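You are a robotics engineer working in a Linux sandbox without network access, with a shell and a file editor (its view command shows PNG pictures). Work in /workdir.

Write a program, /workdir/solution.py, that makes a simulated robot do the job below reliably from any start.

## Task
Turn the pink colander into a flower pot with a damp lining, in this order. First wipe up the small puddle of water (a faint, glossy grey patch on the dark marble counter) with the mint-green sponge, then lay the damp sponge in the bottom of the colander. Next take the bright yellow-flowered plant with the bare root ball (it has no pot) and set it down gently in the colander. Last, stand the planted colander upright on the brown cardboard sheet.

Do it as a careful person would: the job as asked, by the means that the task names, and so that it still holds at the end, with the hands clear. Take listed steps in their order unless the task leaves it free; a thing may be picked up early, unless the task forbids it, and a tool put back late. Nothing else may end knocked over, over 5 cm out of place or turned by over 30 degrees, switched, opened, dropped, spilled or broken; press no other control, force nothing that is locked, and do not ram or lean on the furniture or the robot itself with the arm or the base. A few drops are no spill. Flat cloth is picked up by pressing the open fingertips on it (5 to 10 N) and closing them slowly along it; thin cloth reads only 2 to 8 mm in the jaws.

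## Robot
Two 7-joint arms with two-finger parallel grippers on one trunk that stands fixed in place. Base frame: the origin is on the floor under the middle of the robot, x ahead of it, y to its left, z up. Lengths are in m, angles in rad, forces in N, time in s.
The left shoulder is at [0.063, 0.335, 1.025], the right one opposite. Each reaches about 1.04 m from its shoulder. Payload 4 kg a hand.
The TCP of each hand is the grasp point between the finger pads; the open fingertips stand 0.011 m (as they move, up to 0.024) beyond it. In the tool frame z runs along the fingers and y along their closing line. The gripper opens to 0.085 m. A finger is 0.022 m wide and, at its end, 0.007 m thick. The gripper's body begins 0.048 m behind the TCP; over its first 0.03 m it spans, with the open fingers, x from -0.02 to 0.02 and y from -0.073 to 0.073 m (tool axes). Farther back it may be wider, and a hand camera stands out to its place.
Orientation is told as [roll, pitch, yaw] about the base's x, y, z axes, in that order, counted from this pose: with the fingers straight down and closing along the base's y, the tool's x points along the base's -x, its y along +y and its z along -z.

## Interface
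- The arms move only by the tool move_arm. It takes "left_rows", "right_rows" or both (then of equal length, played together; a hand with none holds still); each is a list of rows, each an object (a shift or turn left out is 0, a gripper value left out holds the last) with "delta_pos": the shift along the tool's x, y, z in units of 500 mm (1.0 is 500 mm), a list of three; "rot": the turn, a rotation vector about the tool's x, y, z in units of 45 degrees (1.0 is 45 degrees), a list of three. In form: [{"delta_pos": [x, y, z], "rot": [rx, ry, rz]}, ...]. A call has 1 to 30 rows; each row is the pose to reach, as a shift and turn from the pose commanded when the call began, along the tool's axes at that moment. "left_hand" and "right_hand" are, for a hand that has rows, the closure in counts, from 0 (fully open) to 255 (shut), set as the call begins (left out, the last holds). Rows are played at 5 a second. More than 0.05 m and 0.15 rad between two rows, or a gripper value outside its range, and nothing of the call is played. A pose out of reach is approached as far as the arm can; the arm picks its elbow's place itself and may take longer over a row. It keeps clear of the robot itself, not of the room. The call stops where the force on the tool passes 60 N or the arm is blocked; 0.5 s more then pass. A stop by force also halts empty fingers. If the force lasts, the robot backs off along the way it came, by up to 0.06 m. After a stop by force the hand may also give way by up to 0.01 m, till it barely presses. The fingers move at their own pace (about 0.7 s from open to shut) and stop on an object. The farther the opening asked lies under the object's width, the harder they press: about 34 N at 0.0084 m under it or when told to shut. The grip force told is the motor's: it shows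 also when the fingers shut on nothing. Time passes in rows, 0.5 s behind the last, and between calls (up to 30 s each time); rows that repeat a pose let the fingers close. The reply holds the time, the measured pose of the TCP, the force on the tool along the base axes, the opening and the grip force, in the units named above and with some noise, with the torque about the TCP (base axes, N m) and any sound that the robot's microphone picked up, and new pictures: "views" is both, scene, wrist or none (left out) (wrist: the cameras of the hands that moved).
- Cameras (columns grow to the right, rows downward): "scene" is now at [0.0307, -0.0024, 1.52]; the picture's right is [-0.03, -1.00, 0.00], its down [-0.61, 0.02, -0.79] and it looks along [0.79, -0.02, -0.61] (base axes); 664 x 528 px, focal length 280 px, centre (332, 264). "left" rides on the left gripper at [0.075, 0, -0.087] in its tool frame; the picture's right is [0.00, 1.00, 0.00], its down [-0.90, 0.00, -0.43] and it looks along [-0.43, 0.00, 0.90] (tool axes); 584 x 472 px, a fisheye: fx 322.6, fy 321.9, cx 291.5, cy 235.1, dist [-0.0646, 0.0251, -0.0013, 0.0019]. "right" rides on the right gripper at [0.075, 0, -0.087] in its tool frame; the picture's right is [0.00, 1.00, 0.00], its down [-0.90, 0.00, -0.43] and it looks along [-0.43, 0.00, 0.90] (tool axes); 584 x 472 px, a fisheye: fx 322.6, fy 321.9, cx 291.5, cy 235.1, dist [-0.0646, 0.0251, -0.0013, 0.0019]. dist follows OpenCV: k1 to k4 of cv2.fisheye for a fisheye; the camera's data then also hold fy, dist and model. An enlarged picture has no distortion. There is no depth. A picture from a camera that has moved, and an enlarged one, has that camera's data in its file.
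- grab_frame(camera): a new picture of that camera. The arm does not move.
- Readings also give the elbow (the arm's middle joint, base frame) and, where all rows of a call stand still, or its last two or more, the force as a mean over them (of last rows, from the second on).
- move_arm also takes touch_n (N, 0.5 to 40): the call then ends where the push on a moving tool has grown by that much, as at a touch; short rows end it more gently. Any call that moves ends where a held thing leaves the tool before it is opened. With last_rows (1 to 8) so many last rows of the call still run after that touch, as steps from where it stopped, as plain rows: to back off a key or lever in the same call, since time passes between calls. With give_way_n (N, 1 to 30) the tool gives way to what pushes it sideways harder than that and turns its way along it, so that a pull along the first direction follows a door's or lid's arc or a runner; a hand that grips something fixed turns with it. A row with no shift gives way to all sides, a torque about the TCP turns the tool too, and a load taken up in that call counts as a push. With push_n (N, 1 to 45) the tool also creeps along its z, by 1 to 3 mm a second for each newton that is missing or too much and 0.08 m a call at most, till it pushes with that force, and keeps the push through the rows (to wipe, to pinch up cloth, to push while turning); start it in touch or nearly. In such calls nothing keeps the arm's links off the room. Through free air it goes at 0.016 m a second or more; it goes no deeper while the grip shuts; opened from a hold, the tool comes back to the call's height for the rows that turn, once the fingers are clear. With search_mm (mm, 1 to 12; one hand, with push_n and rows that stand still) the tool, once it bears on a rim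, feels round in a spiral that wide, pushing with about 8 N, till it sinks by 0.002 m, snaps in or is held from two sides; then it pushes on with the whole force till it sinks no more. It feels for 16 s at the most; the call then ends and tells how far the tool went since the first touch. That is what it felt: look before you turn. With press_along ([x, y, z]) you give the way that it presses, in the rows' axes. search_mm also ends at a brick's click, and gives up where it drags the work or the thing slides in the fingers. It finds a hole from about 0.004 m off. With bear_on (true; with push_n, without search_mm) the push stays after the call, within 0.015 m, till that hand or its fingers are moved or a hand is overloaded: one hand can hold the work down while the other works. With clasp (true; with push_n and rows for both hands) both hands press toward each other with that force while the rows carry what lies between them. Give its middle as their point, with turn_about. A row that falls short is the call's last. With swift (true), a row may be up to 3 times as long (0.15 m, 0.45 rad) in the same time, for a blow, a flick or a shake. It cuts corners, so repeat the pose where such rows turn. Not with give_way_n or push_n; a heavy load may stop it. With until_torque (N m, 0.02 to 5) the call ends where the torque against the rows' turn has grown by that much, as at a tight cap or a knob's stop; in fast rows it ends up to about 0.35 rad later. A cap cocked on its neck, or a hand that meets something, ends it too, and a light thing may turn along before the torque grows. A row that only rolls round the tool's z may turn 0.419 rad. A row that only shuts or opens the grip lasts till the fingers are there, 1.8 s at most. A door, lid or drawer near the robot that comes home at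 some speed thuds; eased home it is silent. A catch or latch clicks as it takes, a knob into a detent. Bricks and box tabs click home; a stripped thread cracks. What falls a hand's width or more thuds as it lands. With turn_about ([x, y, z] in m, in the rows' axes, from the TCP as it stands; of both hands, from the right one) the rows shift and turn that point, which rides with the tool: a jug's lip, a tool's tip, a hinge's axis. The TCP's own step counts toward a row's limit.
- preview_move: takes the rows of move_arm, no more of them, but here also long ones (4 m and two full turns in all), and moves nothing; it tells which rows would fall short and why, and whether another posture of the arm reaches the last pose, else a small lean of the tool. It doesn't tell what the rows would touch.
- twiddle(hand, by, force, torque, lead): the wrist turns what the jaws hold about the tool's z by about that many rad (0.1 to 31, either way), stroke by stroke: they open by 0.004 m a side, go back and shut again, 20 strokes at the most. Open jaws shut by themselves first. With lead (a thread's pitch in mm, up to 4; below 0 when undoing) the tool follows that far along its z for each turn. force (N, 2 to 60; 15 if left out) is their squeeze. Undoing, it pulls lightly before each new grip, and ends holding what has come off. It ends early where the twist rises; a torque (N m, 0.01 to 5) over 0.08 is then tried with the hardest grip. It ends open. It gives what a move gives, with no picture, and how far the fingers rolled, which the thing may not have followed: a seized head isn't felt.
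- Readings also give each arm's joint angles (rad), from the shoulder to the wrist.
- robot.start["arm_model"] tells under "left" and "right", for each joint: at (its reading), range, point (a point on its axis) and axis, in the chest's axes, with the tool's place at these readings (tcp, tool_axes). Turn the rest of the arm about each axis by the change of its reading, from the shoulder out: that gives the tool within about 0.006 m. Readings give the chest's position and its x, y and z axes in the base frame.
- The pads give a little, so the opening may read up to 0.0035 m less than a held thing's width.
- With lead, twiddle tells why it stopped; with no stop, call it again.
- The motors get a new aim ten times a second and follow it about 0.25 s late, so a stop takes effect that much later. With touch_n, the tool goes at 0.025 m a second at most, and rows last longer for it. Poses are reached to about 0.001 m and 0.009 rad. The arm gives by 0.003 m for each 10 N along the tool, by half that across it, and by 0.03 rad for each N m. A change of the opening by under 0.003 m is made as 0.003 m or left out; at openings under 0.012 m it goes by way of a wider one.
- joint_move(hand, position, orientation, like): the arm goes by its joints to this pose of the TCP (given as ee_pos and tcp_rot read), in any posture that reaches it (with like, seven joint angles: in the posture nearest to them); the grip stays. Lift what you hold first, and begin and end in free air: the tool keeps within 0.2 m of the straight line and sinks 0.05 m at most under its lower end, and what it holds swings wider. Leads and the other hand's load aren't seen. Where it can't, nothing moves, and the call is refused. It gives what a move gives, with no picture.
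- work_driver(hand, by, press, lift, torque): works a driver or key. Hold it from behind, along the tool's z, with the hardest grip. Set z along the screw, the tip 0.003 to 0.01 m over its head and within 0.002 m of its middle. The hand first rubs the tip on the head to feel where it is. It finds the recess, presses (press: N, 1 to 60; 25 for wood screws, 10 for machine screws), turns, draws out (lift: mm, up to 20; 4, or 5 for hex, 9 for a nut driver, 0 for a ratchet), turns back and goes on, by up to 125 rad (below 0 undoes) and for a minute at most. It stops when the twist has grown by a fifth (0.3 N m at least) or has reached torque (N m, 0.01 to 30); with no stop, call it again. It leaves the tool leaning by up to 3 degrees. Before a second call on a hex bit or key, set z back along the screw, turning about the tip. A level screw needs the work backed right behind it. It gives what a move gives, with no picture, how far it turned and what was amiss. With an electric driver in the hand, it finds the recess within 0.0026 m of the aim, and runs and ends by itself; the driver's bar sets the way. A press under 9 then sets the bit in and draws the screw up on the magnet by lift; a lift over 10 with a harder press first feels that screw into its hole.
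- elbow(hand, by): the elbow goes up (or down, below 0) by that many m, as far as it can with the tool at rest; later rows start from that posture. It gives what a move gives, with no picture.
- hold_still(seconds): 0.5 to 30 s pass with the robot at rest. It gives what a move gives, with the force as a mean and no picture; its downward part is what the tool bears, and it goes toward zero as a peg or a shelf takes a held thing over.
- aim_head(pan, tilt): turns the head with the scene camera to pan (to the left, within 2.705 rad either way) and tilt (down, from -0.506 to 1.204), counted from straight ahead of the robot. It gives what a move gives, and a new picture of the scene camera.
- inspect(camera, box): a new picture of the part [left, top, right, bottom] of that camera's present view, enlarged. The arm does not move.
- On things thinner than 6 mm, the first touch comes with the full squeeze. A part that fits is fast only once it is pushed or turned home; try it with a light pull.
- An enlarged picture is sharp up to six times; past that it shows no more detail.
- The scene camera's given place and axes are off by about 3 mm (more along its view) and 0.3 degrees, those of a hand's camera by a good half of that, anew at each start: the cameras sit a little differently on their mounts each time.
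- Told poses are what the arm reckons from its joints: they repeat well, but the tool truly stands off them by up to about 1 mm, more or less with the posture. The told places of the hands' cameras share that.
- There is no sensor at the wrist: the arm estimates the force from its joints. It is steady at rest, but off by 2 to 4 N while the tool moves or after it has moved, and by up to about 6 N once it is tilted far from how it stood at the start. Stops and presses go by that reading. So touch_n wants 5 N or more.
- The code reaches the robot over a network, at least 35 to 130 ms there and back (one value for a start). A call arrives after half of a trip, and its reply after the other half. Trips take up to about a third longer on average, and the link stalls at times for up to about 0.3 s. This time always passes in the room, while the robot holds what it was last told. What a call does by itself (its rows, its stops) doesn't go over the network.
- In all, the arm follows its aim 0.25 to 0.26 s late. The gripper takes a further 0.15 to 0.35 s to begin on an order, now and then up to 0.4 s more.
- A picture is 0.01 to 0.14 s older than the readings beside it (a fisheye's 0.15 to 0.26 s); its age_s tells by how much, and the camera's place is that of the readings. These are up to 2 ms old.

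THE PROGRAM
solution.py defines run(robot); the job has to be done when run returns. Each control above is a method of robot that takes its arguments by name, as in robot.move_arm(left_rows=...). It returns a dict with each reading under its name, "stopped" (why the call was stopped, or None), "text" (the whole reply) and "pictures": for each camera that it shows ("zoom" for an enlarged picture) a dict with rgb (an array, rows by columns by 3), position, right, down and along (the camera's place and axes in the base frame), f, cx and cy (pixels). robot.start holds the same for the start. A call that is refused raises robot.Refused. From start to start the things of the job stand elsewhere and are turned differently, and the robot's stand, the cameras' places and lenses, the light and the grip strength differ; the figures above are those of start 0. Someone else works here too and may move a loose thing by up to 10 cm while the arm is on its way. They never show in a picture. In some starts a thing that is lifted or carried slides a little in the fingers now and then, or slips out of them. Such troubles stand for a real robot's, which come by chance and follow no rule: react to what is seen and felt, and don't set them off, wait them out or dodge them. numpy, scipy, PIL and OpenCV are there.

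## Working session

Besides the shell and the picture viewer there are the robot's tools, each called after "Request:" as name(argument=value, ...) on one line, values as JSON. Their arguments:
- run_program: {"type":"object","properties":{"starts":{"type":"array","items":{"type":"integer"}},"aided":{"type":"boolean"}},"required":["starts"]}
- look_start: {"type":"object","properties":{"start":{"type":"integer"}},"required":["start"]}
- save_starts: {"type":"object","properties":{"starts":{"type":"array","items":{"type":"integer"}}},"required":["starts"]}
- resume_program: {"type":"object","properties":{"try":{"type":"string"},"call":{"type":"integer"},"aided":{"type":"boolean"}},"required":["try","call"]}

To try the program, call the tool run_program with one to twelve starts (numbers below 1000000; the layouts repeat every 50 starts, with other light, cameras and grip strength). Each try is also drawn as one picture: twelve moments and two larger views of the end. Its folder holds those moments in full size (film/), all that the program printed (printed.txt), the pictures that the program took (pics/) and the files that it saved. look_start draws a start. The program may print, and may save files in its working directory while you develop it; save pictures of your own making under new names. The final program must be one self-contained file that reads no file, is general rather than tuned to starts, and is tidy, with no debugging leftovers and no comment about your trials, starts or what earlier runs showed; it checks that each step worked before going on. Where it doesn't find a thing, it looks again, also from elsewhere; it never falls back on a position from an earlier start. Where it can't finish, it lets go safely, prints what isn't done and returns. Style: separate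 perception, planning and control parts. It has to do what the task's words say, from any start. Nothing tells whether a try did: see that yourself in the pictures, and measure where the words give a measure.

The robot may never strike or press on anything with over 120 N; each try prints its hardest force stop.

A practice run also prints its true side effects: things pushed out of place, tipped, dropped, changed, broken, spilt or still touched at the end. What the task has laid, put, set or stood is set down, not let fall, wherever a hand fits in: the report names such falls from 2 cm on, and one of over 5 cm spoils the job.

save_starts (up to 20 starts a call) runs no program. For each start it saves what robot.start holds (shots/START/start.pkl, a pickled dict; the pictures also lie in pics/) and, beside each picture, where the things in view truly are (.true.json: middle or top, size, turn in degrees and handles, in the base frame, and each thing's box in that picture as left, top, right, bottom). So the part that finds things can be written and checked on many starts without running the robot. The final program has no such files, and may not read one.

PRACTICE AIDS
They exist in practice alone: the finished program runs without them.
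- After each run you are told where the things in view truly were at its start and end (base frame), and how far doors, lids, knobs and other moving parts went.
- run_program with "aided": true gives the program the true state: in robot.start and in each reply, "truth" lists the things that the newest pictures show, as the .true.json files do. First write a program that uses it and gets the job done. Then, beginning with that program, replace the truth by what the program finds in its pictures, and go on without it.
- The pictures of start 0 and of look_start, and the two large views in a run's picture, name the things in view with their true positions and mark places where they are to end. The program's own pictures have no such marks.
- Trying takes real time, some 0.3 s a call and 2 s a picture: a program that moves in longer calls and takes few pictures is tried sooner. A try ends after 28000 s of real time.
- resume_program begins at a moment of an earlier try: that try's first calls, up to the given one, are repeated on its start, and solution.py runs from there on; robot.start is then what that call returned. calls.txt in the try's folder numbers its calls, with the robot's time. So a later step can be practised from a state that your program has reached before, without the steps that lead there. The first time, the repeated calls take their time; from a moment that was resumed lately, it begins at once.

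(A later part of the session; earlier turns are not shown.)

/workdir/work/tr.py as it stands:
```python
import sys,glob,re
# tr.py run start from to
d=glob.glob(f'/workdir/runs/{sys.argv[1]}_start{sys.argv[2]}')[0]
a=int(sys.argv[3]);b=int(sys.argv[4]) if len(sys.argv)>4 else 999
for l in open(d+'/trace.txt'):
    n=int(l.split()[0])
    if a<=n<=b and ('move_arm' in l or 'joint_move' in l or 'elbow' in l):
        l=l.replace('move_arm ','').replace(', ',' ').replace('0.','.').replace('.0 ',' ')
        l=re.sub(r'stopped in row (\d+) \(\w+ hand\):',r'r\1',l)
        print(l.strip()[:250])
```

```bash
cd /workdir; python work/tr.py 023 0 1 | cut -c1-215 | sed 's/joint_move/J/'; echo; python work/tr.py 023 6 55 76 | cut -c1-215; python work/tr.py 023 4 52 72 | cut -c1-215
```

```text
1 4.4 survey J l [.4311 .4273 1.2536] F [.4 -.3 3.6] w .0852 g  q [-.2 .1 .1 1.1 - 1.7 1.3] |
2 8.8 survey J l [.2187 .6864 1.28] F [1.1 1.4 1.5] w .0852 g  q [-1.1 -.1 .1 1.2  1.6 -.0] |
3 17.1 survey J r [.2182 -.6861 1.2806] F [.1 1.3 -1.7] w .0852 g  q [-1.1 -.1  1.2  1.6 .0] |
7 22.4 wipe.watch_counter J r [.4233 -.5296 1.2666] F [1 -.1 .7] w .0852 g  q [-1.5 -.4 -.7 1.6 -.2 1 .5] | mi[.55 -.42 .922]  t
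8 25 wipe.watch_counter J r [.5128 -.4596 1.0802] F [2.8 -1.6 .5] w .0852 g .1 q [-1.8 .3 -1.4 2 -.4 .5 1.0] | mi[.55 -.42 .922]  t
11 28.5 wipe J r [.4149 -.4695 1.3254] F [2.6 .2 -.5] w .0852 g .1 q [-1.5 -.6 -.7 1.6 -.2 1 .5] | mi[.55 -.42 .922]  t
12 31.1 wipe J r [.2184 -.6867 1.2802] F [.3 .2 -1.2] w .0852 g  q [-1.2 -.1 -.1 1.2 - 1.6 .0] | mi[.55 -.42 .922]  t
14 34.5 wipe.take_sponge J r [.366 -.5704 1.3188] F [.3 -.6 .0] w .0852 g .1 q [-.7 -.1 - 1.2 - 1.6 -.2] | mi[.55 -.42 .922]  t
15 36.8 wipe.take_sponge J r [.556 -.4205 1.0834] F [.1 1.1 -1.1] w .0852 g  q [-.2 .5 - 1.1  1.6 -.4] | mi[.55 -.42 .922]  t
17 39.1 wipe.take_sponge r [.5523 -.4209 .994] F [-.1 -.4 -1.4] w .0852 g  q [-.2 .5 - 1.4  1.3 -.4] | mi[.55 -.42 .922]  t
19 4.3 wipe.take_sponge r [.5522 -.4197 .9646] F [.4 .1 -2.1] w .0852 g .1 q [-.2 .5 - 1.4  1.2 -.4] | mi[.55 -.42 .922]  t
20 42.8 wipe.take_sponge r [.5512 -.4196 .9337] F [-.3 1.2 -1.3] w .0852 g .1 q [-.2 .5 - 1.5  1.1 -.4] | mi[.55 -.42 .922]  t
21 44.8 wipe.take_sponge r [.5515 -.4197 .9351] F [-.5 .8 1.3] w .0536 g 4.7 q [-.2 .5 - 1.5  1.1 -.4] | mi[.551 -.419 .922]  t
22 46 wipe.take_sponge r [.5518 -.4199 .973] F [.3 1.1 -2.4] w .0532 g 3.1 q [-.2 .5 - 1.4 - 1.2 -.4] | mi[.551 -.42 .957]  t
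24 49.4 wipe J r [.7145 -.339 .9938] F [-.6 -1 -1.0] w .0532 g 3.7 q [- 1 - .5  1.7 .0] | mi[.714 -.339 .978]  t
25 5.4 wipe r [.7137 -.3389 .9597] F [-2.1 .4 -1.8] w .0532 g 3.5 q [- .9 - .7  1.5 .0] | mi[.713 -.339 .944]  t
27 52.8 wipe r [.7139 -.3388 .9353] F [.5 -.8 .5] w .0532 g 3.7 q [- .9 - .7  1.5 .0] | mi[.713 -.339 .922]  t STOP r8 the force on the tool changed by as much as was asked; the
28 58.9 wipe r [.6901 -.3435 .9305] F [.4 -3.9 3.9] w .0536 g 4.1 q [- .9 - .9  1.4 .0] | mi[.69 -.345 .922]  t
29 6.7 wipe r [.6904 -.3395 .9864] F [  -2.6] w .0532 g 3.8 q [- .9 - .7  1.6 .0] | mi[.69 -.34 .972]  t
31 66.6 wipe.watch_counter J r [.5085 -.4433 1.08] F [2.6 -.2 -.9] w .0532 g 3.5 q [-1.9 .3 -1.5 2 -.4 .5 1.0] | mi[.518 -.441 1.07]  t
36 72.1 line J r [.5634 -.3016 1.1322] F [2.2 -.9 -.5] w .0532 g 3.4 q [-.7 .3 -.7 1.5 -.2 1.1 .8] | mi[.569 -.297 1.119]  t co[.539 -.148 .976] -82 t0
37 75.6 line J r [.543 -.1488 1.1101] F [.2 .2 -1.8] w .0532 g 3.4 q [.4 .5 - 1  1.7 .5] | mi[.543 -.149 1.095]  t co[.539 -.148 .976] -82 t0
40 79.2 line r [.5385 -.1458 .9946] F [-1 1.3 -1.2] w .0532 g 3.9 q [.3 .5 - 1.3  1.3 .5] | mi[.538 -.146 .98]  t co[.539 -.148 .976] -82 t0
41 81.6 line r [.5389 -.1459 .9646] F [1.2 1.2 2.4] w .0536 g 3.7 q [.3 .5 - 1.4  1.2 .5] | mi[.539 -.146 .957]  t co[.539 -.148 .976] -82 t0
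42 83.4 line r [.539 -.1458 .9637] F [.8 .9 -1.2] w .0764 g  q [.3 .5 - 1.4  1.2 .5] | mi[.539 -.145 .963]  t co[.539 -.148 .976] -82 t0
43 86 line r [.5394 -.1466 1.1093] F [.3 .3 -2.0] w .0764 g  q [.3 .5 - 1  1.6 .5] | mi[.539 -.145 .963]  t co[.539 -.148 .976] -82 t0
45 89.1 survey J r [.4549 -.4949 1.2711] F [.5 1.5 -1.6] w .0764 g .1 q [-.4 .1  1.1 - 1.6 .3] |
46 92.1 survey J r [.2185 -.6863 1.2806] F [.3 1.8 -2.0] w .0764 g  q [-1.1 - .1 1.2  1.6 .0] |
47 93.9 survey r [.2186 -.6866 1.2795] F [.2 .9 -1.8] w .0852 g  q [-1.1 -.1 .1 1.2  1.6 .0] |
52 10.5 pot.take_plant J r [.6519 -.3851 1.2609] F [2.7 1 .9] w .0852 g  q [-.2 .1 - 1.5 -.1 .6 .1] | co[.539 -.148 .976] -82 t0 ye[.723 .355 1.023] -126 t0
53 104 pot.take_plant J r [.6321 .2849 1.0237] F [3.9 -.5 .8] w .0852 g  q [.9 .8  1.4 -.3 -.3 .3] | co[.539 -.148 .976] -82 t0 ye[.723 .355 1.023] -126 t0
55 106.1 pot.take_plant r [.6639 .3236 .9636] F [2.5 -1.2 2.5] w .0852 g .1 q [.9 1  1.2 -.3 -.3 .3] | co[.539 -.148 .976] -82 t0 ye[.723 .355 1.023] -126 t0
57 107.1 pot.take_plant r [.6627 .3213 .9636] F [5.4 .1 1.9] w .0852 g  q [.9 1  1.2 -.3 -.3 .3] | co[.539 -.148 .976] -82 t0 ye[.723 .355 1.023] -126 t0
58 111.2 pot.take_plant r [.7078 .3623 .9528] F [4.3 -.6 1.1] w .0852 g .1 q [.9 1.1 .1 .9 -.4 -.1 .3] | co[.539 -.148 .976] -82 t0 ye[.723 .355 1.023] -126 t0
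59 113 pot.take_plant r [.7079 .362 .9532] F [4.7 -.2 1.7] w .0808 g 32.8 q [.9 1.1 .1 .9 -.4 -.2 .3] | co[.539 -.148 .976] -82 t0 ye[.723 .356 1.023] -126 t0
60 114.3 pot.take_plant r [.7072 .3634 .9685] F [4.6 -2.7 -1.4] w .0808 g 32.4 q [.9 1.1 .1 .9 -.4 -.1 .3] | co[.539 -.148 .976] -82 t0 ye[.723 .358 1.038] -126 t0
61 117.3 pot.take_plant r [.7082 .3631 1.1137] F [3.5 -1.9 -2.8] w .0808 g 32.9 q [1 1 .4 .7 -.4 .2 .1] | co[.539 -.148 .976] -82 t0 ye[.724 .357 1.183] -126 t0
62 123.2 pot r [.5496 -.1312 1.1151] F [5 -.5 -2.1] w .0808 g 32.5 q [-1.1 .8 -1.6 2.1 .4  .4] | co[.539 -.148 .976] -82 t0 ye[.565 -.135 1.185] -117 t0
64 127 pot r [.5512 -.1317 1.0355] F [2.3 1 -.9] w .0808 g 32.6 q [-.9 .7 -1.4 2.1 .4 .1 .4] | co[.539 -.148 .976] -82 t0 ye[.576 -.123 1.101] -116 t13
65 128.8 pot r [.5508 -.1304 1.02] F [3.2 -.4 -.6] w .0808 g 32.2 q [-.9 .7 -1.3 2.1 .4  .4] | co[.539 -.148 .976] -82 t0 ye[.576 -.122 1.086] -117 t13
66 13.7 pot r [.5506 -.1304 1.0192] F [2.7 -.3 .4] w .0852 g .1 q [-.9 .7 -1.3 2.1 .4  .4] | co[.539 -.148 .976] -82 t0 ye[.575 -.128 1.083] -118 t11
67 133.1 pot r [.5354 -.1502 1.0373] F [2.9 -.9 -1.5] w .0856 g .1 q [-1 .7 -1.5 2.1 .4 .1 .4] | co[.539 -.148 .976] -82 t0 ye[.561 -.142 1.087] -118 t5
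68 135.3 pot r [.5218 -.1671 1.0534] F [3.5  -3.2] w .0856 g .6 q [-1.1 .7 -1.6 2.1 .4 .2 .4] | co[.539 -.148 .976] -82 t0 ye[.559 -.145 1.092] -117 t32
69 137.6 pot r [.5096 -.1831 1.0695] F [2.9 -.2 -2.8] w .0856 g .1 q [-1.2 .8 -1.7 2.1 .4 .3 .4] | co[.539 -.148 .976] -82 t0 ye[.551 -.155 1.1] -114 t47
70 139.6 pot r [.4833 -.216 1.1016] F [4.6 .1 -2.2] w .0856 g .5 q [-1.4 .8 -1.8 2.1 .4 .4 .5] | co[.539 -.148 .976] -82 t0 ye[.527 -.184 1.125] -111 t58
72 141.9 pot J r [.5291 -.3696 1.0348] F [.9 4.3 -.2] w .0852 g .2 q [-1.3 .4 -1.4 1.9 .3 .7 .4] | co[.48 -.223 .986] -8 t9 ye[.465 -.216 1.054] -44 t50
73 143.7 pot J r [.4866 -.5138 1.1248] F [1.8 -.3 -.9] w .0852 g .1 q [-1.2 .1 -1 1.7 .2 .9 .2] | co[.496 -.288 .976] -17 t0 ye[.483 -.262 1.039] -31 t56
74 147.2 pot J r [.1854 -.4648 1.4565] F [1.4 -.6 -.9] w .0852 g  q [-.2 -.5 -.4 1.3 .9 1.8 -.7] | co[.496 -.288 .976] -17 t0 ye[.483 -.262 1.039] -31 t56
75 15.6 pot J r [.2182 -.6861 1.2798] F [1 .7 -.8] w .0852 g .1 q [-1.1 -.1  1.2 - 1.6 .0] | co[.496 -.288 .976] -17 t0 ye[.483 -.262 1.039] -31 t56
80 155.5 stand r [.2185 -.6857 1.2799] F [1 .9 -.7] w .0452 g .1 q [-1.1 -.1  1.2  1.6 .0] | co[.496 -.288 .976] -17 t0 ye[.483 -.262 1.039] -31 t56
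81 157.3 stand J r [.3247 -.5344 1.2428] F [.1 -.5 .4] w .0452 g .2 q [-.8 -.2  1.5 -.2 1.5 -.1] | co[.496 -.288 .976] -17 t0 ye[.483 -.262 1.039] -31 t56
82 158.9 stand J r [.386 -.3838 1.1181] F [1.2 .2 .4] w .0452 g  q [-.5 -.1 - 1.8 -.4 1.4 -.2] | co[.496 -.288 .976] -17 t0 ye[.483 -.262 1.039] -31 t56
85 161 stand r [.4026 -.3668 1.0634] F [.7  -.2] w .0452 g  q [-.5 - - 1.9 -.4 1.2 -.2] | co[.496 -.288 .976] -17 t0 ye[.483 -.262 1.039] -31 t56
86 164.7 stand r [.4182 -.3503 1.0084] F [.6 -1.3 .9] w .0452 g  q [-.5  -.1 2 -.5 1 -.1] | co[.496 -.288 .976] -17 t0 ye[.483 -.262 1.039] -31 t56
87 166.9 stand r [.4195 -.3507 1.0078] F [3 .1 .8] w .0048 g 32.4 q [-.4 .1 -.1 2 -.4 1 -.2] | co[.493 -.28 .977] -12 t1 ye[.477 -.255 1.04] -26 t57
88 168.9 stand r [.4169 -.3503 1.0258] F [1.1 .6 -8.9] w .0048 g 32.4 q [-.5  -.1 2 -.4 1 -.2] | co[.49 -.278 .996] -11 t2 ye[.473 -.254 1.058] -25 t57
89 176.3 stand r [.7255 -.096 1.031] F [.6 .1 -8.3] w .0048 g 32.4 q [.3 .7 - 1 -.1 1.1 -1.4] | co[.82 -.054 1.002] -32 t2 ye[.812 -.026 1.064] -46 t57
90 179.1 stand r [.7915 -.0408 1.0256] F [1.1 1.5 -8.5] w .0048 g 31.8 q [.4 1 .1 .4 -.1 1.4 -1.6] | co[.888 -.007 .996] -36 t2 ye[.883 .023 1.058] -5 t57
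91 181 stand r [.7909 -.0416 1.0113] F [2.2 -1.6 -4.9] w .0048 g 31.9 q [.4 1 .1 .4 -.1 1.3 -1.6] | co[.888 -.008 .981] -36 t2 ye[.882 .022 1.044] -5 t57
92 183.8 stand r [.7907 -.0411 1.0106] F [.9 1.4 -1.1] w .04 g  q [.4 1 .1 .4 -.1 1.3 -1.6] | co[.888 -.007 .98] -37 t0 ye[.885 .022 1.042] -49 t56
93 186.4 stand r [.7613 -.0526 1.0838] F [2.3 .7 -1.1] w .04 g  q [.4 .9 .1 .4 -.1 1.4 -1.6] | co[.888 -.007 .98] -37 t0 ye[.885 .022 1.042] -49 t56
94 189.5 stand.survey J r [.5733 -.5431 1.3115] F [1.8 -.6 .8] w .04 g .2 q [-.4 .3 .1 .8 - 1.5 -.8] | co[.888 -.007 .98] -37 t0 ye[.885 .022 1.042] -49 t56
95 192.6 stand.survey J r [.2186 -.6858 1.2799] F [.9 1.1 -1.7] w .04 g  q [-1.2 -.1 - 1.2 - 1.6 .0] | co[.888 -.007 .98] -37 t0 ye[.885 .022 1.042] -49 t56
96 194.8 stand.survey r [.219 -.6859 1.2797] F [1.3 1.2 -1.5] w .0852 g  q [-1.2 -.1 - 1.2 - 1.6 .0] | co[.888 -.007 .98] -37 t0 ye[.885 .022 1.042] -49 t56

56 112.4 pot.take_plant r [.4565 .2744 .9631] F [-.7  -3.5] w .0851 g  q [1.1 .7 - 1.9 -.4 -.7 .3] | co[.534 -.009 .976] 72 t0 ye[.491 .309 1.023] 142 t0
58 113.3 pot.take_plant r [.4542 .2764 .9633] F [-.6 -.1 -4.1] w .0851 g  q [1.1 .7 - 1.9 -.5 -.7 .3] | co[.534 -.009 .976] 72 t0 ye[.491 .309 1.023] 142 t0
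59 117.3 pot.take_plant r [.4977 .3188 .9528] F [-1.4 -.6 -5.6] w .0851 g  q [1.1 .8  1.7 -.5 -.6 .3] | co[.534 -.009 .976] 72 t0 ye[.494 .313 1.025] 142 t3
60 119.2 pot.take_plant r [.4977 .3185 .9532] F [-1.2 -1.2 -4.8] w .0806 g 28.9 q [1.1 .8  1.7 -.5 -.6 .3] | co[.534 -.009 .976] 72 t0 ye[.494 .314 1.025] 143 t3
61 12.4 pot.take_plant r [.4973 .3201 .9676] F [-.7 .4 -7.0] w .0806 g 28.4 q [1.1 .8  1.7 -.5 -.6 .3] | co[.534 -.009 .976] 72 t0 ye[.494 .315 1.039] 143 t3
62 123.4 pot.take_plant r [.496 .3202 1.1154] F [-1.8 .6 -7.3] w .0806 g 28.5 q [1.3 .6 .3 1.5 -.8 -.2 .5] | co[.534 -.009 .976] 72 t0 ye[.492 .316 1.187] 143 t3
63 127.5 pot r [.5417 .006 1.1156] F [-1.5 -.3 -5.6] w .0806 g 28.4 q [-.5 .5 -1.1 2.1 .8 -.3 -.3] | co[.534 -.009 .976] 72 t0 ye[.54  1.188] 152 t3
65 131.2 pot r [.5414 .0074 1.0354] F [-.8 -.1 -4.4] w .0806 g 28.1 q [-.4 .5 -1 2 .9 -.1 -.3] | co[.534 -.009 .976] 72 t0 ye[.55 .014 1.107] 152 t16
66 133 pot r [.5417 .0066 1.0195] F [-1.3 .4 -4.2] w .0806 g 28.3 q [-.3 .5 -.9 2 .8 -.2 -.3] | co[.534 -.009 .976] 72 t0 ye[.55 .013 1.091] 152 t16
67 134.8 pot r [.5416 .0065 1.0194] F [-1.4 .3 -3.0] w .0851 g .1 q [-.3 .5 -.9 2 .8 -.2 -.3] | co[.534 -.009 .976] 72 t0 ye[.551 .013 1.087] 152 t17
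68 137.2 pot r [.5277 -.0141 1.0385] F [.2 -.1 -2.9] w .0851 g  q [-.5 .5 -1.1 2.1 .9 -.1 -.3] | co[.534 -.009 .976] 72 t0 ye[.551 .013 1.087] 152 t17
69 139.4 pot r [.5148 -.0317 1.0535] F [-.4 -.2 -3.4] w .0851 g .1 q [-.7 .5 -1.3 2.1 .9 - -.3] | co[.534 -.009 .976] 72 t0 ye[.551 .013 1.087] 152 t17
70 141.6 pot r [.5033 -.0479 1.069] F [-.6 .7 -3.3] w .0851 g .1 q [-.8 .6 -1.5 2.1 .9 .1 -.3] | co[.534 -.009 .976] 72 t0 ye[.551 .013 1.087] 152 t17
71 143.6 pot r [.479 -.0835 1.1005] F [-.3 .3 -3.4] w .0851 g  q [-1 .7 -1.8 2.1 .9 .3 -.2] | co[.534 -.009 .976] 72 t0 ye[.551 .013 1.087] 152 t17
73 146.8 pot joint_move r [.5279 -.1337 1.1177] F [-.6 -.1 -4.2] w .0851 g  q [-1.2 -.2 -1.7 2 .7 .4 -.1] | co[.534 -.009 .976] 72 t0 ye[.551 .013 1.087] 152 t17
74 149.9 pot joint_move r [.4724 -.5507 1.2227] F [2.5 1.3 -2.3] w .0851 g .1 q [-1.2 -.1 -.8 1.6 .4 1 -.1] | co[.534 -.009 .976] 72 t0 ye[.551 .013 1.087] 152 t17
75 152.8 pot joint_move r [.2184 -.6862 1.2803] F [.3 .5 -.2] w .0851 g  q [-1.2 - - 1.2 - 1.6 .0] | co[.534 -.009 .976] 72 t0 ye[.551 .013 1.087] 152 t17
52 99.5 pot.take_plant joint_move r [.1767 -.6016 1.3836] F [-.5 -2.2 -.7] w .0851 g  q [-1.1 -.4  1.2 - 1.6 .0] | co[.507 .029 .976] -81 t0 ye[.482 .351 1.023] -26 t0
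53 102.2 pot.take_plant joint_move r [.5113 -.4894 1.4037] F [-.6 -1.5 -.5] w .0851 g  q [-.5 -.2  1.4 -.3 1 .2] | co[.507 .029 .976] -81 t0 ye[.482 .351 1.023] -26 t0
54 104.8 pot.take_plant joint_move r [.6536 -.1809 1.4101] F [-1.8 -3.8 1.2] w .0851 g  q [ - -.1 1.5 -.6 .3 .4] | co[.507 .029 .976] -81 t0 ye[.482 .351 1.023] -26 t0
55 109.3 pot.take_plant joint_move r [.3693 .2518 1.2148] F [-.3 -2.5 2.2] w .0851 g  q [1.4 .3 - 1.8 -1.3 -.9 .8] | co[.507 .029 .976] -81 t0 ye[.482 .351 1.023] -26 t0
56 11.9 pot.take_plant joint_move r [.3734 .2805 1.0237] F [-.6 -2.2 1.6] w .0851 g  q [1.4 .6 - 1.8 -1.3 -.9 .8] | co[.507 .029 .976] -81 t0 ye[.482 .351 1.023] -26 t0
58 113.1 pot.take_plant r [.4211 .3034 .9636] F [-1.4 -1.8 .5] w .0851 g .1 q [1.4 .8  1.7 -1.2 -.8 .6] | co[.507 .029 .976] -81 t0 ye[.482 .351 1.023] -26 t0
60 114.1 pot.take_plant r [.4189 .3033 .9633] F [-.7 -1.5 .8] w .0851 g .1 q [1.4 .8  1.7 -1.2 -.8 .6] | co[.507 .029 .976] -81 t0 ye[.482 .351 1.023] -26 t0
61 118.1 pot.take_plant r [.4725 .3338 .9532] F [-.1 -2.2 1.3] w .0851 g .2 q [1.3 .9  1.5 -1.1 -.7 .7] | co[.507 .029 .976] -81 t0 ye[.481 .35 1.023] -25 t0
62 119.9 pot.take_plant r [.4717 .3341 .9534] F [-1.1 -2.3 2.0] w .0816 g 4.8 q [1.3 .9  1.5 -1.1 -.7 .7] | co[.507 .029 .976] -81 t0 ye[.483 .35 1.023] -26 t0
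63 121.1 pot.take_plant r [.4721 .3344 .9679] F [.1 -2.7 -3.1] w .0816 g 4.7 q [1.3 .9  1.5 -1.2 -.7 .7] | co[.507 .029 .976] -81 t0 ye[.484 .35 1.037] -26 t1
64 124.1 pot.take_plant r [.4719 .3348 1.115] F [-1.1 -2.4 -2.7] w .0816 g 41.1 q [1.3 .7 - 1.4 -1.6 -.7 1.3] | co[.507 .029 .976] -81 t0 ye[.484 .351 1.184] -26 t1
65 128 pot r [.5173 .0439 1.1149] F [.2 .4 -2.4] w .0816 g 4.6 q [-.3 .4 -1 2.1 .6 -.4 -.2] | co[.507 .029 .976] -81 t0 ye[.521 .063 1.184] -2 t1
67 128.9 recover r [.5175 .0444 1.115] F [-.2 .3 -2.3] w .0816 g 4.6 q [-.3 .4 -1 2.1 .6 -.4 -.2] | co[.507 .029 .976] -81 t0 ye[.521 .064 1.184] -2 t1
68 132.8 survey joint_move r [.5556 -.5009 1.3025] F [1.4 -2.8 -2.5] w .0816 g 4.8 q [-.7 -.1 -.5 1.6 .3 .6 -.1] |
69 136.3 survey joint_move r [.2188 -.6863 1.28] F [2.1 -2.6 -2.7] w .0816 g 4.6 q [-1 -.1 .1 1.2  1.6 .0] |
70 138.1 survey r [.2187 -.6863 1.2802] F [1.6 -2.3 1.2] w .0851 g .1 q [-1 -.1 .1 1.2  1.6 .0] |
```

```bash
cd /workdir/work && ls && cat build.sh && cat src/a_head.py src/b_see.py
```

```text
a.png
a.py
aid.py
b.png
build.sh
data.py
dev.py
e1.py
e2.py
e3.py
e4.py
e5.py
geo.py
kin.py
lib0.py
m.py
m0.png
m12.png
m18.png
m24.png
m6.png
mont.py
see.py
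src
src_old
t1.py
t2.py
t_plan.py
t_see.py
tr.py
x1.py
#!/bin/sh
cd /workdir/work && cat src/a_head.py src/b_see.py src/c_plan.py src/d_ctl.py src/e_job.py "$@" > ../solution.py && python -c "import ast;ast.parse(open('../solution.py').read())" && wc -l ../solution.py
"""Wipe up the puddle, line the colander with the sponge, plant it and stand it on the cardboard."""
from dataclasses import dataclass

import cv2
import numpy as np
from scipy.optimize import minimize
from scipy.spatial.transform import Rotation

# ------------------------------------------------------------------ the things and their measures

COUNTER = 0.91                  # height of the work top
WORK_AREA = (0.30, 1.06, -0.66, 0.62)   # x and y bounds of what the arms can work on

SPONGE_LENGTH, SPONGE_WIDTH, SPONGE_HEIGHT = 0.096, 0.064, 0.024
SHEET_LENGTH, SHEET_WIDTH, SHEET_HEIGHT = 0.36, 0.30, 0.003

RIM_RADIUS, RIM_HEIGHT = 0.1205, 0.130
HANDLE_REACH, HANDLE_HALF = 0.137, 0.030
FOOT_RADIUS = 0.072
LINING_HEIGHT = 0.041           # underside of the sponge in the colander, over the colander's foot
POTTED_HEIGHT = 0.094           # and the middle of the root ball on that sponge

BALL_FOOT, BALL_TOP, BALL_HEIGHT = 0.033, 0.0425, 0.070     # radii and height of the root ball
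BLOOM_REACH, CROWN_RADIUS = 0.16, 0.08      # from the ball's middle to the flowers; round the leaves
LYING_TILT, LYING_HEIGHT = np.radians(81), 0.039            # of a fallen plant and of its ball's middle
UPRIGHT = np.radians(14)        # a plant that leans less than this stands

UP = np.array([0.0, 0.0, 1.0])


# ------------------------------------------------------------------ geometry

def level(angle):
    """The level unit vector (or vectors) with that bearing."""
    return np.stack([np.cos(angle), np.sin(angle), np.zeros_like(angle)], -1)


def bearing(vector):
    return float(np.arctan2(vector[1], vector[0]))


def wrap(angle, period=2 * np.pi):
    return (angle + period / 2) % period - period / 2


def at_height(point, z):
    return np.array([point[0], point[1], z], float)


def gap(a, b):
    """Level distance between two points."""
    return float(np.hypot(a[0] - b[0], a[1] - b[1]))


def unit(vector):
    return vector / max(np.linalg.norm(vector), 1e-9)


def turn(axis, angle):
    return Rotation.from_euler(axis, angle).as_matrix()


def angle_between(a, b):
    """Size of the turn between two orientations."""
    return float(Rotation.from_matrix(a.T @ b).magnitude())


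def tilt_to(axis):
    """The shortest turn that takes the vertical to that axis."""
    return Rotation.from_rotvec(unit(np.cross(UP, axis)) * np.arccos(np.clip(axis[2], -1, 1))).as_matrix()


FINGERS_DOWN = np.diag([1.0, -1.0, -1.0])       # hand camera ahead, jaws closing sideways


def hand_axes(heading, lean=0.0, roll=0.0):
    """Tool axes with the fingers swung from straight down toward the heading by lean."""
    return turn('z', heading) @ turn('y', -lean) @ FINGERS_DOWN @ turn('z', roll)


@dataclass
class Pose:
    """Place and axes of a tool."""
    point: np.ndarray
    axes: np.ndarray

    def shifted(self, shift):
        return Pose(self.point + shift, self.axes)

    def raised_to(self, z):
        return Pose(at_height(self.point, z), self.axes)

    def backed(self, distance):
        return self.shifted(-distance * self.axes[:, 2])

    def toward(self, other, share):
        whole = Rotation.from_matrix(self.axes.T @ other.axes).as_rotvec()
        return Pose(self.point + share * (other.point - self.point),
                    self.axes @ Rotation.from_rotvec(share * whole).as_matrix())


@dataclass
class Spot:
    """Where a thing stands: the middle of its underside, and the bearing of its long axis if known."""
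    place: np.ndarray
    yaw: float = None


@dataclass
class Plant:
    """The middle of the root ball, and the direction from there to the flowers."""
    ball: np.ndarray
    axis: np.ndarray

    @property
    def tilt(self):
        return float(np.arccos(np.clip(self.axis[2], -1, 1)))


# ------------------------------------------------------------------ perception: pictures

class View:
    """One picture: its camera's geometry and its colours as logarithmic ratios."""

    def __init__(self, picture):
        self.origin = np.array(picture['position'], float)
        self.axes = np.array([picture['right'], picture['down'], picture['along']], float)
        self.focal = np.array([picture['f'], picture.get('fy', picture['f'])], float)
        self.centre = np.array([picture['cx'], picture['cy']], float)
        self.lens = picture['dist'] if picture.get('model') == 'fisheye' else None
        logs = np.log(cv2.GaussianBlur(np.asarray(picture['rgb'], np.float32), (0, 0), 0.8) + 3)
        self.light = logs.mean(2)
        self.red = logs[..., 0] - logs[..., 1]
        self.yellow = logs[..., 1] - logs[..., 2]
        self.shade = cv2.morphologyEx(self.light, cv2.MORPH_OPEN, np.ones((5, 5)))      # without roots and veins
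        self.size = np.array(self.light.shape[::-1])

    def project(self, points):
        """Pixels of points in the base frame."""
        local = (np.asarray(points, float) - self.origin) @ self.axes.T
        across, depth = local[..., :2], local[..., 2:]
        if self.lens is None:
            return self.centre + self.focal * across / np.maximum(depth, 1e-4)
        radius = np.linalg.norm(across, axis=-1, keepdims=True) + 1e-9
        off = np.arctan2(radius, depth)
        bent = off * (1 + sum(k * off ** (2 * i + 2) for i, k in enumerate(self.lens)))
        return self.centre + self.focal * bent * across / radius

    def sample(self, image, points, outside=np.nan):
        """Values of an image of this view at a two-dimensional array of points."""
        pixels = np.clip(self.project(points), -9, 9999).astype(np.float32)
        values = cv2.remap(image.astype(np.float32), pixels[..., 0], pixels[..., 1], cv2.INTER_LINEAR,
                           borderMode=cv2.BORDER_REPLICATE)
        return np.where(((pixels >= 0) & (pixels <= self.size - 1)).all(-1), values, outside).astype(np.float32)

    def box(self, centre, half):
        """The part of the picture that holds a ball of that radius, for enlarging."""
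        corners = self.project(centre + half * np.array([[1, 1], [-1, -1]]) @ self.axes[:2])
        low, high = corners.min(0), corners.max(0)
        span = np.minimum((high - low).max() * self.size / self.size.min(), self.size)
        low = np.clip((low + high - span) / 2, 0, self.size - span)
        return [int(v) for v in (*low, *(low + span))]

    def above_fingers(self):
        """The part of a hand's picture that its own fingers never cover."""
        rows = np.indices(self.light.shape)[0]
        return (rows < self.centre[1] + 0.07 * self.focal[1]) | (self.lens is None)

    def mint(self):
        return (self.red < -0.2) & (self.yellow > -0.04) & (self.yellow < 0.33) & (self.light > 3.4)

    def pink(self):
        return (self.red - self.yellow > 0.14) & (self.yellow < 0.05) & (self.red < 0.42) & (self.light > 3.8)

    def leaf(self):
        return (self.red < -0.15) & (self.yellow > 0.3)

    def bloom(self):
        return (self.yellow > 0.8) & (self.red > 0.04) & (self.red < 0.42) & (self.light > 3.6)


class Grid:
    """A level raster over the counter: rows run along x, columns along y."""

    def __init__(self, bounds, cell):
        self.cell = cell
        self.corner = np.array([bounds[0], bounds[2]])
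        self.xy = np.stack(np.meshgrid(np.arange(*bounds[:2], cell), np.arange(*bounds[2:], cell), indexing='ij'), -1)

    @classmethod
    def around(cls, centre, half, cell):
        return cls((centre[0] - half, centre[0] + half, centre[1] - half, centre[1] + half), cell)

    @classmethod
    def search(cls, near, half, cell):
        """The neighbourhood of a point, or the whole work area without one."""
        return cls(WORK_AREA, cell) if near is None else cls.around(near, half, cell)

    def points(self, z):
        return np.dstack([self.xy, np.full(self.xy.shape[:2], z)])

    def offsets(self, half):
        """x and y of the cells of a square kernel."""
        steps = np.arange(-int(half / self.cell), int(half / self.cell) + 1) * self.cell
        return np.meshgrid(steps, steps, indexing='ij')

    def peak(self, score):
        index = np.unravel_index(np.argmax(score), score.shape)
        return self.xy[index], float(score[index])


def mean_under(image, kernel):
    """The image's mean under a kernel's mask, at every cell."""
    kernel = kernel.astype(np.float32)
    return cv2.filter2D(image.astype(np.float32), -1, kernel / kernel.sum(), borderType=cv2.BORDER_CONSTANT)


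def climb(score, guess, steps):
    """Parameters near the guess that maximise a score, and that score."""
    steps = np.asarray(steps, float)
    simplex = np.vstack([np.zeros(len(steps)), np.eye(len(steps))])
    best = minimize(lambda v: -score(guess + v * steps), simplex[0], method='Nelder-Mead',
                    options=dict(initial_simplex=simplex, xatol=0.03, fatol=1e-4, maxfev=80 * len(steps)))
    return guess + best.x * steps, -float(best.fun)


def marble_colour(view):
    """Median lightness, redness and yellowness of the bare counter in a view."""
    points = Grid(WORK_AREA, 0.01).points(COUNTER)
    light, red, yellow = (view.sample(image, points) for image in (view.light, view.red, view.yellow))
    grey = (abs(red - 0.1) < 0.15) & (abs(yellow - 0.07) < 0.12)
    if grey.sum() < 10:
        return float(np.median(view.light)), 0.1, 0.07
    dark = grey & (light < np.percentile(light[grey], 30) + 0.35)
    return tuple(float(np.median(values[dark])) for values in (light, red, yellow))


# ------------------------------------------------------------------ perception: things

def find_sponge(view, near=None, floor=COUNTER):
    """The sponge's footprint is what its outline covers on both its upper and its lower plane."""
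    grid = Grid.search(near, 0.2, 0.002 if near is None else 0.001)
    mint = view.mint()
    footprint = np.minimum(*(view.sample(mint, grid.points(z), 0)
                             for z in (floor + 0.003, floor + SPONGE_HEIGHT - 0.002))) > 0.5
    outlines, _ = cv2.findContours(footprint.astype(np.uint8), cv2.RETR_EXTERNAL, cv2.CHAIN_APPROX_NONE)
    if not outlines:
        return None
    outline = max(outlines, key=cv2.contourArea)
    corners = cv2.boxPoints(cv2.minAreaRect(outline))[:, ::-1] * grid.cell + grid.corner
    short, long = sorted([corners[1] - corners[0], corners[2] - corners[1]], key=np.linalg.norm)
    if abs(np.linalg.norm(long) - SPONGE_LENGTH) > 0.022 or abs(np.linalg.norm(short) - SPONGE_WIDTH) > 0.018:
        return None
    return Spot(at_height(corners.mean(0), floor), bearing(long))


def find_rim(view, near=None, floor=COUNTER):
    """The middle of the colander's foot, from the circle that is pink inside and not outside."""
    pink = view.pink()
    z = floor + RIM_HEIGHT
    grid = Grid.search(near, 0.3, 0.004)
    radius = np.hypot(*grid.offsets(0.14))
    seen = view.sample(pink, grid.points(z), 0)
    guess, score = grid.peak(mean_under(seen, (radius > 0.098) & (radius < 0.116))
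                             - mean_under(seen, (radius > 0.122) & (radius < 0.136)))
    if score < 0.25:
        return None
    soft = cv2.GaussianBlur(pink.astype(np.float32), (0, 0), 1.0)
    radii = RIM_RADIUS - 0.003 + np.array([-0.007, -0.005, -0.003, -0.001, 0.001, 0.002, 0.003, 0.005])
    rings = radii[:, None, None] * level(np.linspace(0, 2 * np.pi, 180, endpoint=False))

    def fit(centre):
        values = view.sample(soft, at_height(centre, z) + rings, 0)
        return np.mean(np.maximum(values[:4].mean(0) - values[4:].mean(0), 0) ** 2)

    return at_height(climb(fit, guess, [0.003, 0.003])[0], floor)


def colander_strays(view, place):
    """Whether much of the pink in a view lies outside the outline of a colander at that place."""
    circle = level(np.linspace(0, 2 * np.pi, 48, endpoint=False))
    rings = [place + radius * circle + z * UP for radius, z in ((FOOT_RADIUS + 0.01, 0.0), (0.11, 0.07), (RIM_RADIUS + 0.006, RIM_HEIGHT))]
    outline = cv2.convexHull(view.project(np.vstack(rings)).astype(np.int32))
    inside = cv2.fillConvexPoly(np.zeros(view.light.shape, np.uint8), outline, 1) > 0
    pink = cv2.morphologyEx(view.pink().astype(np.uint8), cv2.MORPH_OPEN, np.ones((3, 3))) > 0
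    return (pink & ~inside).sum() > 0.04 * pink.sum()


def find_handles(view, place):
    """Bearing of the line through the colander's two handles: bright steel bars beside the rim."""
    light, red, yellow = marble_colour(view)
    steel = (view.light > light + 0.2) & (abs(view.red - red + 0.06) < 0.09) & (view.yellow < yellow + 0.03)
    yaws = np.radians(np.arange(0, 360, 2.0))
    bars = np.linspace(-HANDLE_HALF, HANDLE_HALF, 21)[:, None] * level(yaws + np.pi / 2)[:, None]

    def share(reach):
        return view.sample(steel, place + RIM_HEIGHT * UP + reach * level(yaws)[:, None] + bars, 0).mean(1)

    score = np.mean([share(HANDLE_REACH + d) for d in (-0.002, 0, 0.002)], 0) - share(HANDLE_REACH + 0.012)
    both = np.maximum(score, 0).reshape(2, -1).sum(0)
    if both.max() < 0.55:
        return None
    return bearing(np.maximum(both - 0.7 * both.max(), 0) @ level(2 * yaws[:90])) / 2


def find_sheet(view, near=None):
    """The cardboard: a rectangle of its size that is brown inside, with marble round it."""
    light, red, yellow = marble_colour(view)
    brown = (view.light > light + 0.3) & (abs(view.red - red - 0.07) < 0.08) & (abs(view.yellow - yellow - 0.17) < 0.09)
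    marble = (view.light < light + 0.35) & (abs(view.red - red) < 0.12) & (abs(view.yellow - yellow) < 0.1)
    z = COUNTER + SHEET_HEIGHT
    grid = Grid(np.add(WORK_AREA, [0, 0.25, 0, 0]), 0.008) if near is None else Grid.around(near, 0.42, 0.008)
    is_brown, is_marble = (view.sample(mask, grid.points(z), 0) for mask in (brown, marble))
    x, y = grid.offsets(0.27)
    guesses = []
    for yaw in np.radians(np.arange(0, 180, 6.0)):
        beyond = np.maximum(abs(x * np.cos(yaw) + y * np.sin(yaw)) - SHEET_LENGTH / 2,
                            abs(y * np.cos(yaw) - x * np.sin(yaw)) - SHEET_WIDTH / 2)
        centre, score = grid.peak(mean_under(is_brown - 2 * is_marble, beyond < 0)
                                  + mean_under(0.5 * is_marble - 1.5 * is_brown, (beyond > 0) & (beyond < 0.03)))
        guesses.append((score, np.append(centre, yaw)))
    score, guess = max(guesses, key=lambda entry: entry[0])
    if score < 0.45:
        return None
    contrast = cv2.GaussianBlur(brown.astype(np.float32) - marble, (0, 0), 1.0)
    run = np.linspace(-1, 1, 30)
    edge = np.concatenate([np.stack(pair, -1) for s in (-np.ones(30), np.ones(30)) for pair in ((run, s), (s, run))])
    margins = np.array([-0.007, -0.004, -0.0015, 0.0015, 0.004, 0.007])[:, None, None]
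    frames = edge * (np.array([SHEET_LENGTH, SHEET_WIDTH]) / 2 + margins)

    def fit(pose):
        values = view.sample(contrast, at_height(pose, z) + frames @ turn('z', pose[2]).T[:2], 0)
        return values[:3].mean() - values[3:].mean()

    pose, _ = climb(fit, guess, [0.004, 0.004, 0.04])
    return Spot(at_height(pose, z), float(pose[2]))


def find_bloom(view, near=None, z=COUNTER + BALL_HEIGHT / 2 + BLOOM_REACH):
    """The middle of the largest bunch of bright yellow flowers, taken to be at height z."""
    grid = Grid.search(near, 0.3, 0.004)
    bloom = view.sample(view.bloom(), grid.points(z), 0)
    centre, share = grid.peak(mean_under(bloom, np.hypot(*grid.offsets(0.08)) < 0.07))
    if share < 0.08:
        return None
    weight = bloom * (np.linalg.norm(grid.xy - centre, axis=-1) < 0.1)
    return at_height((grid.xy * weight[..., None]).sum((0, 1)) / weight.sum(), z)


def ball_contrast(view, plant, shifts):
    """For each shift of the plant: how well its ball's outline parts dark soil from something lighter."""
    circle = level(np.linspace(0, 2 * np.pi, 32, endpoint=False)) @ tilt_to(plant.axis).T
    half = BALL_HEIGHT / 2 * plant.axis
    corners = plant.ball + np.vstack([BALL_FOOT * circle - half, BALL_TOP * circle + half])
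    order = cv2.convexHull(view.project(corners).astype(np.float32), returnPoints=False)[:, 0]
    hull = corners[np.append(order, order[0])]
    run = np.append(0, np.cumsum(np.linalg.norm(np.diff(hull, axis=0), axis=1)))
    edge = np.column_stack([np.interp(np.linspace(0, run[-1], 72, endpoint=False), run, c) for c in hull.T])
    outward = np.cross(np.roll(edge, -1, 0) - np.roll(edge, 1, 0), edge - view.origin)
    outward *= np.sign((outward * (edge - plant.ball)).sum()) / np.linalg.norm(outward, axis=1, keepdims=True)
    points = edge + np.reshape(shifts, (-1, 1, 3))
    bare = ~view.leaf()
    steps = [np.nan_to_num(view.sample(view.shade, points + width * outward) - view.sample(view.shade, points - width * outward))
             * view.sample(bare, points - width * outward, 0) for width in (0.0012, 0.0025, 0.005)]
    return np.clip(np.array(steps) / 0.35, -0.5, 1).mean((0, 2))


def fit_ball(views, guess, half):
    """The plant shifted by up to half on the level so that its ball fits the views best, and how well."""
    def fit(plant, shifts):
        return np.mean([ball_contrast(view, plant, shifts) for view in views], 0)

    shifts = Grid.around((0, 0), half, 0.004).points(0.0).reshape(-1, 3)
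    rough = Plant(guess.ball + shifts[np.argmax(fit(guess, shifts))], guess.axis)
    shift, score = climb(lambda xy: fit(rough, at_height(xy, 0.0))[0], np.zeros(2), [0.003, 0.003])
    return Plant(rough.ball + at_height(shift, 0.0), guess.axis), score


def puddle_map(view, grid, size=0.026):
    """How much each cell looks like the middle of a wet patch of that radius; NaN where it is hidden.

    Water is smooth, a little lighter than the marble and greyer than the marble on every side.
    """
    points = grid.points(COUNTER)
    light, red, yellow = (view.sample(image, points) - usual for image, usual
                          in zip((view.light, view.red, view.yellow), marble_colour(view)))
    marble = (abs(light) < 0.45) & (abs(red + yellow) < 0.22) & (abs(red - yellow) < 0.09)
    marble &= view.sample(view.above_fingers(), points, 0) > 0.5
    marble = cv2.erode(marble.astype(np.uint8), np.ones((3, 3))) > 0
    warmth, light = np.where(marble, red + yellow, 0), np.where(marble, light, 0)
    x, y = grid.offsets(size + 0.04)
    radius, sector = np.hypot(x, y), np.floor(np.arctan2(y, x) / (np.pi / 3)) % 6
    core, ring = radius < size, (radius > size + 0.016) & (radius < size + 0.036)

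    def mean(image, kernel, least=0.4):
        share = mean_under(marble, kernel)
        return np.where(share > least, mean_under(image, kernel) / np.maximum(share, least), np.nan)

    def spread(image):
        return np.sqrt(np.maximum(mean(image ** 2, core) - mean(image, core) ** 2, 0))

    inside = mean(warmth, core, 0.8)
    drops = np.sort([mean(warmth, ring & (sector == k)) - inside for k in range(6)], 0)
    greyer = np.minimum((drops[0] + drops[2]) / 2, -inside)
    lighter = mean(light, core)
    misfit = np.maximum(abs(lighter - mean(light, ring) - 0.09) - 0.1, 0) + np.maximum(0.05 - lighter, 0)
    cramped = np.maximum(0.75 - mean_under(marble | (view.sample(view.pink(), points, 0) > 0.5), ring), 0)
    return greyer - 0.6 * spread(warmth) - 0.3 * spread(light) - 0.4 * misfit - 0.15 * cramped


def find_puddle(views, near=None, size=0.026):
    """The patch that looks wet in every view that shows it (glare moves with the camera), or None."""
    grid = Grid.search(near, 0.13, 0.004)
    score = np.fmin.reduce([puddle_map(view, grid, size) for view in views])
    centre, clarity = grid.peak(np.nan_to_num(score, nan=-1.0))
    return at_height(centre, COUNTER) if clarity > 0.028 else None


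def sponge_in_jaws(view, pose):
    """Whether a hand's own camera shows mint green just ahead of its jaws."""
    spots = np.stack(np.meshgrid(np.linspace(0.012, 0.03, 5), np.linspace(-0.015, 0.015, 5), [0.004]), -1)[:, :, 0]
    return view.sample(view.mint(), pose.point + spots @ pose.axes.T, 0).mean() > 0.5
```

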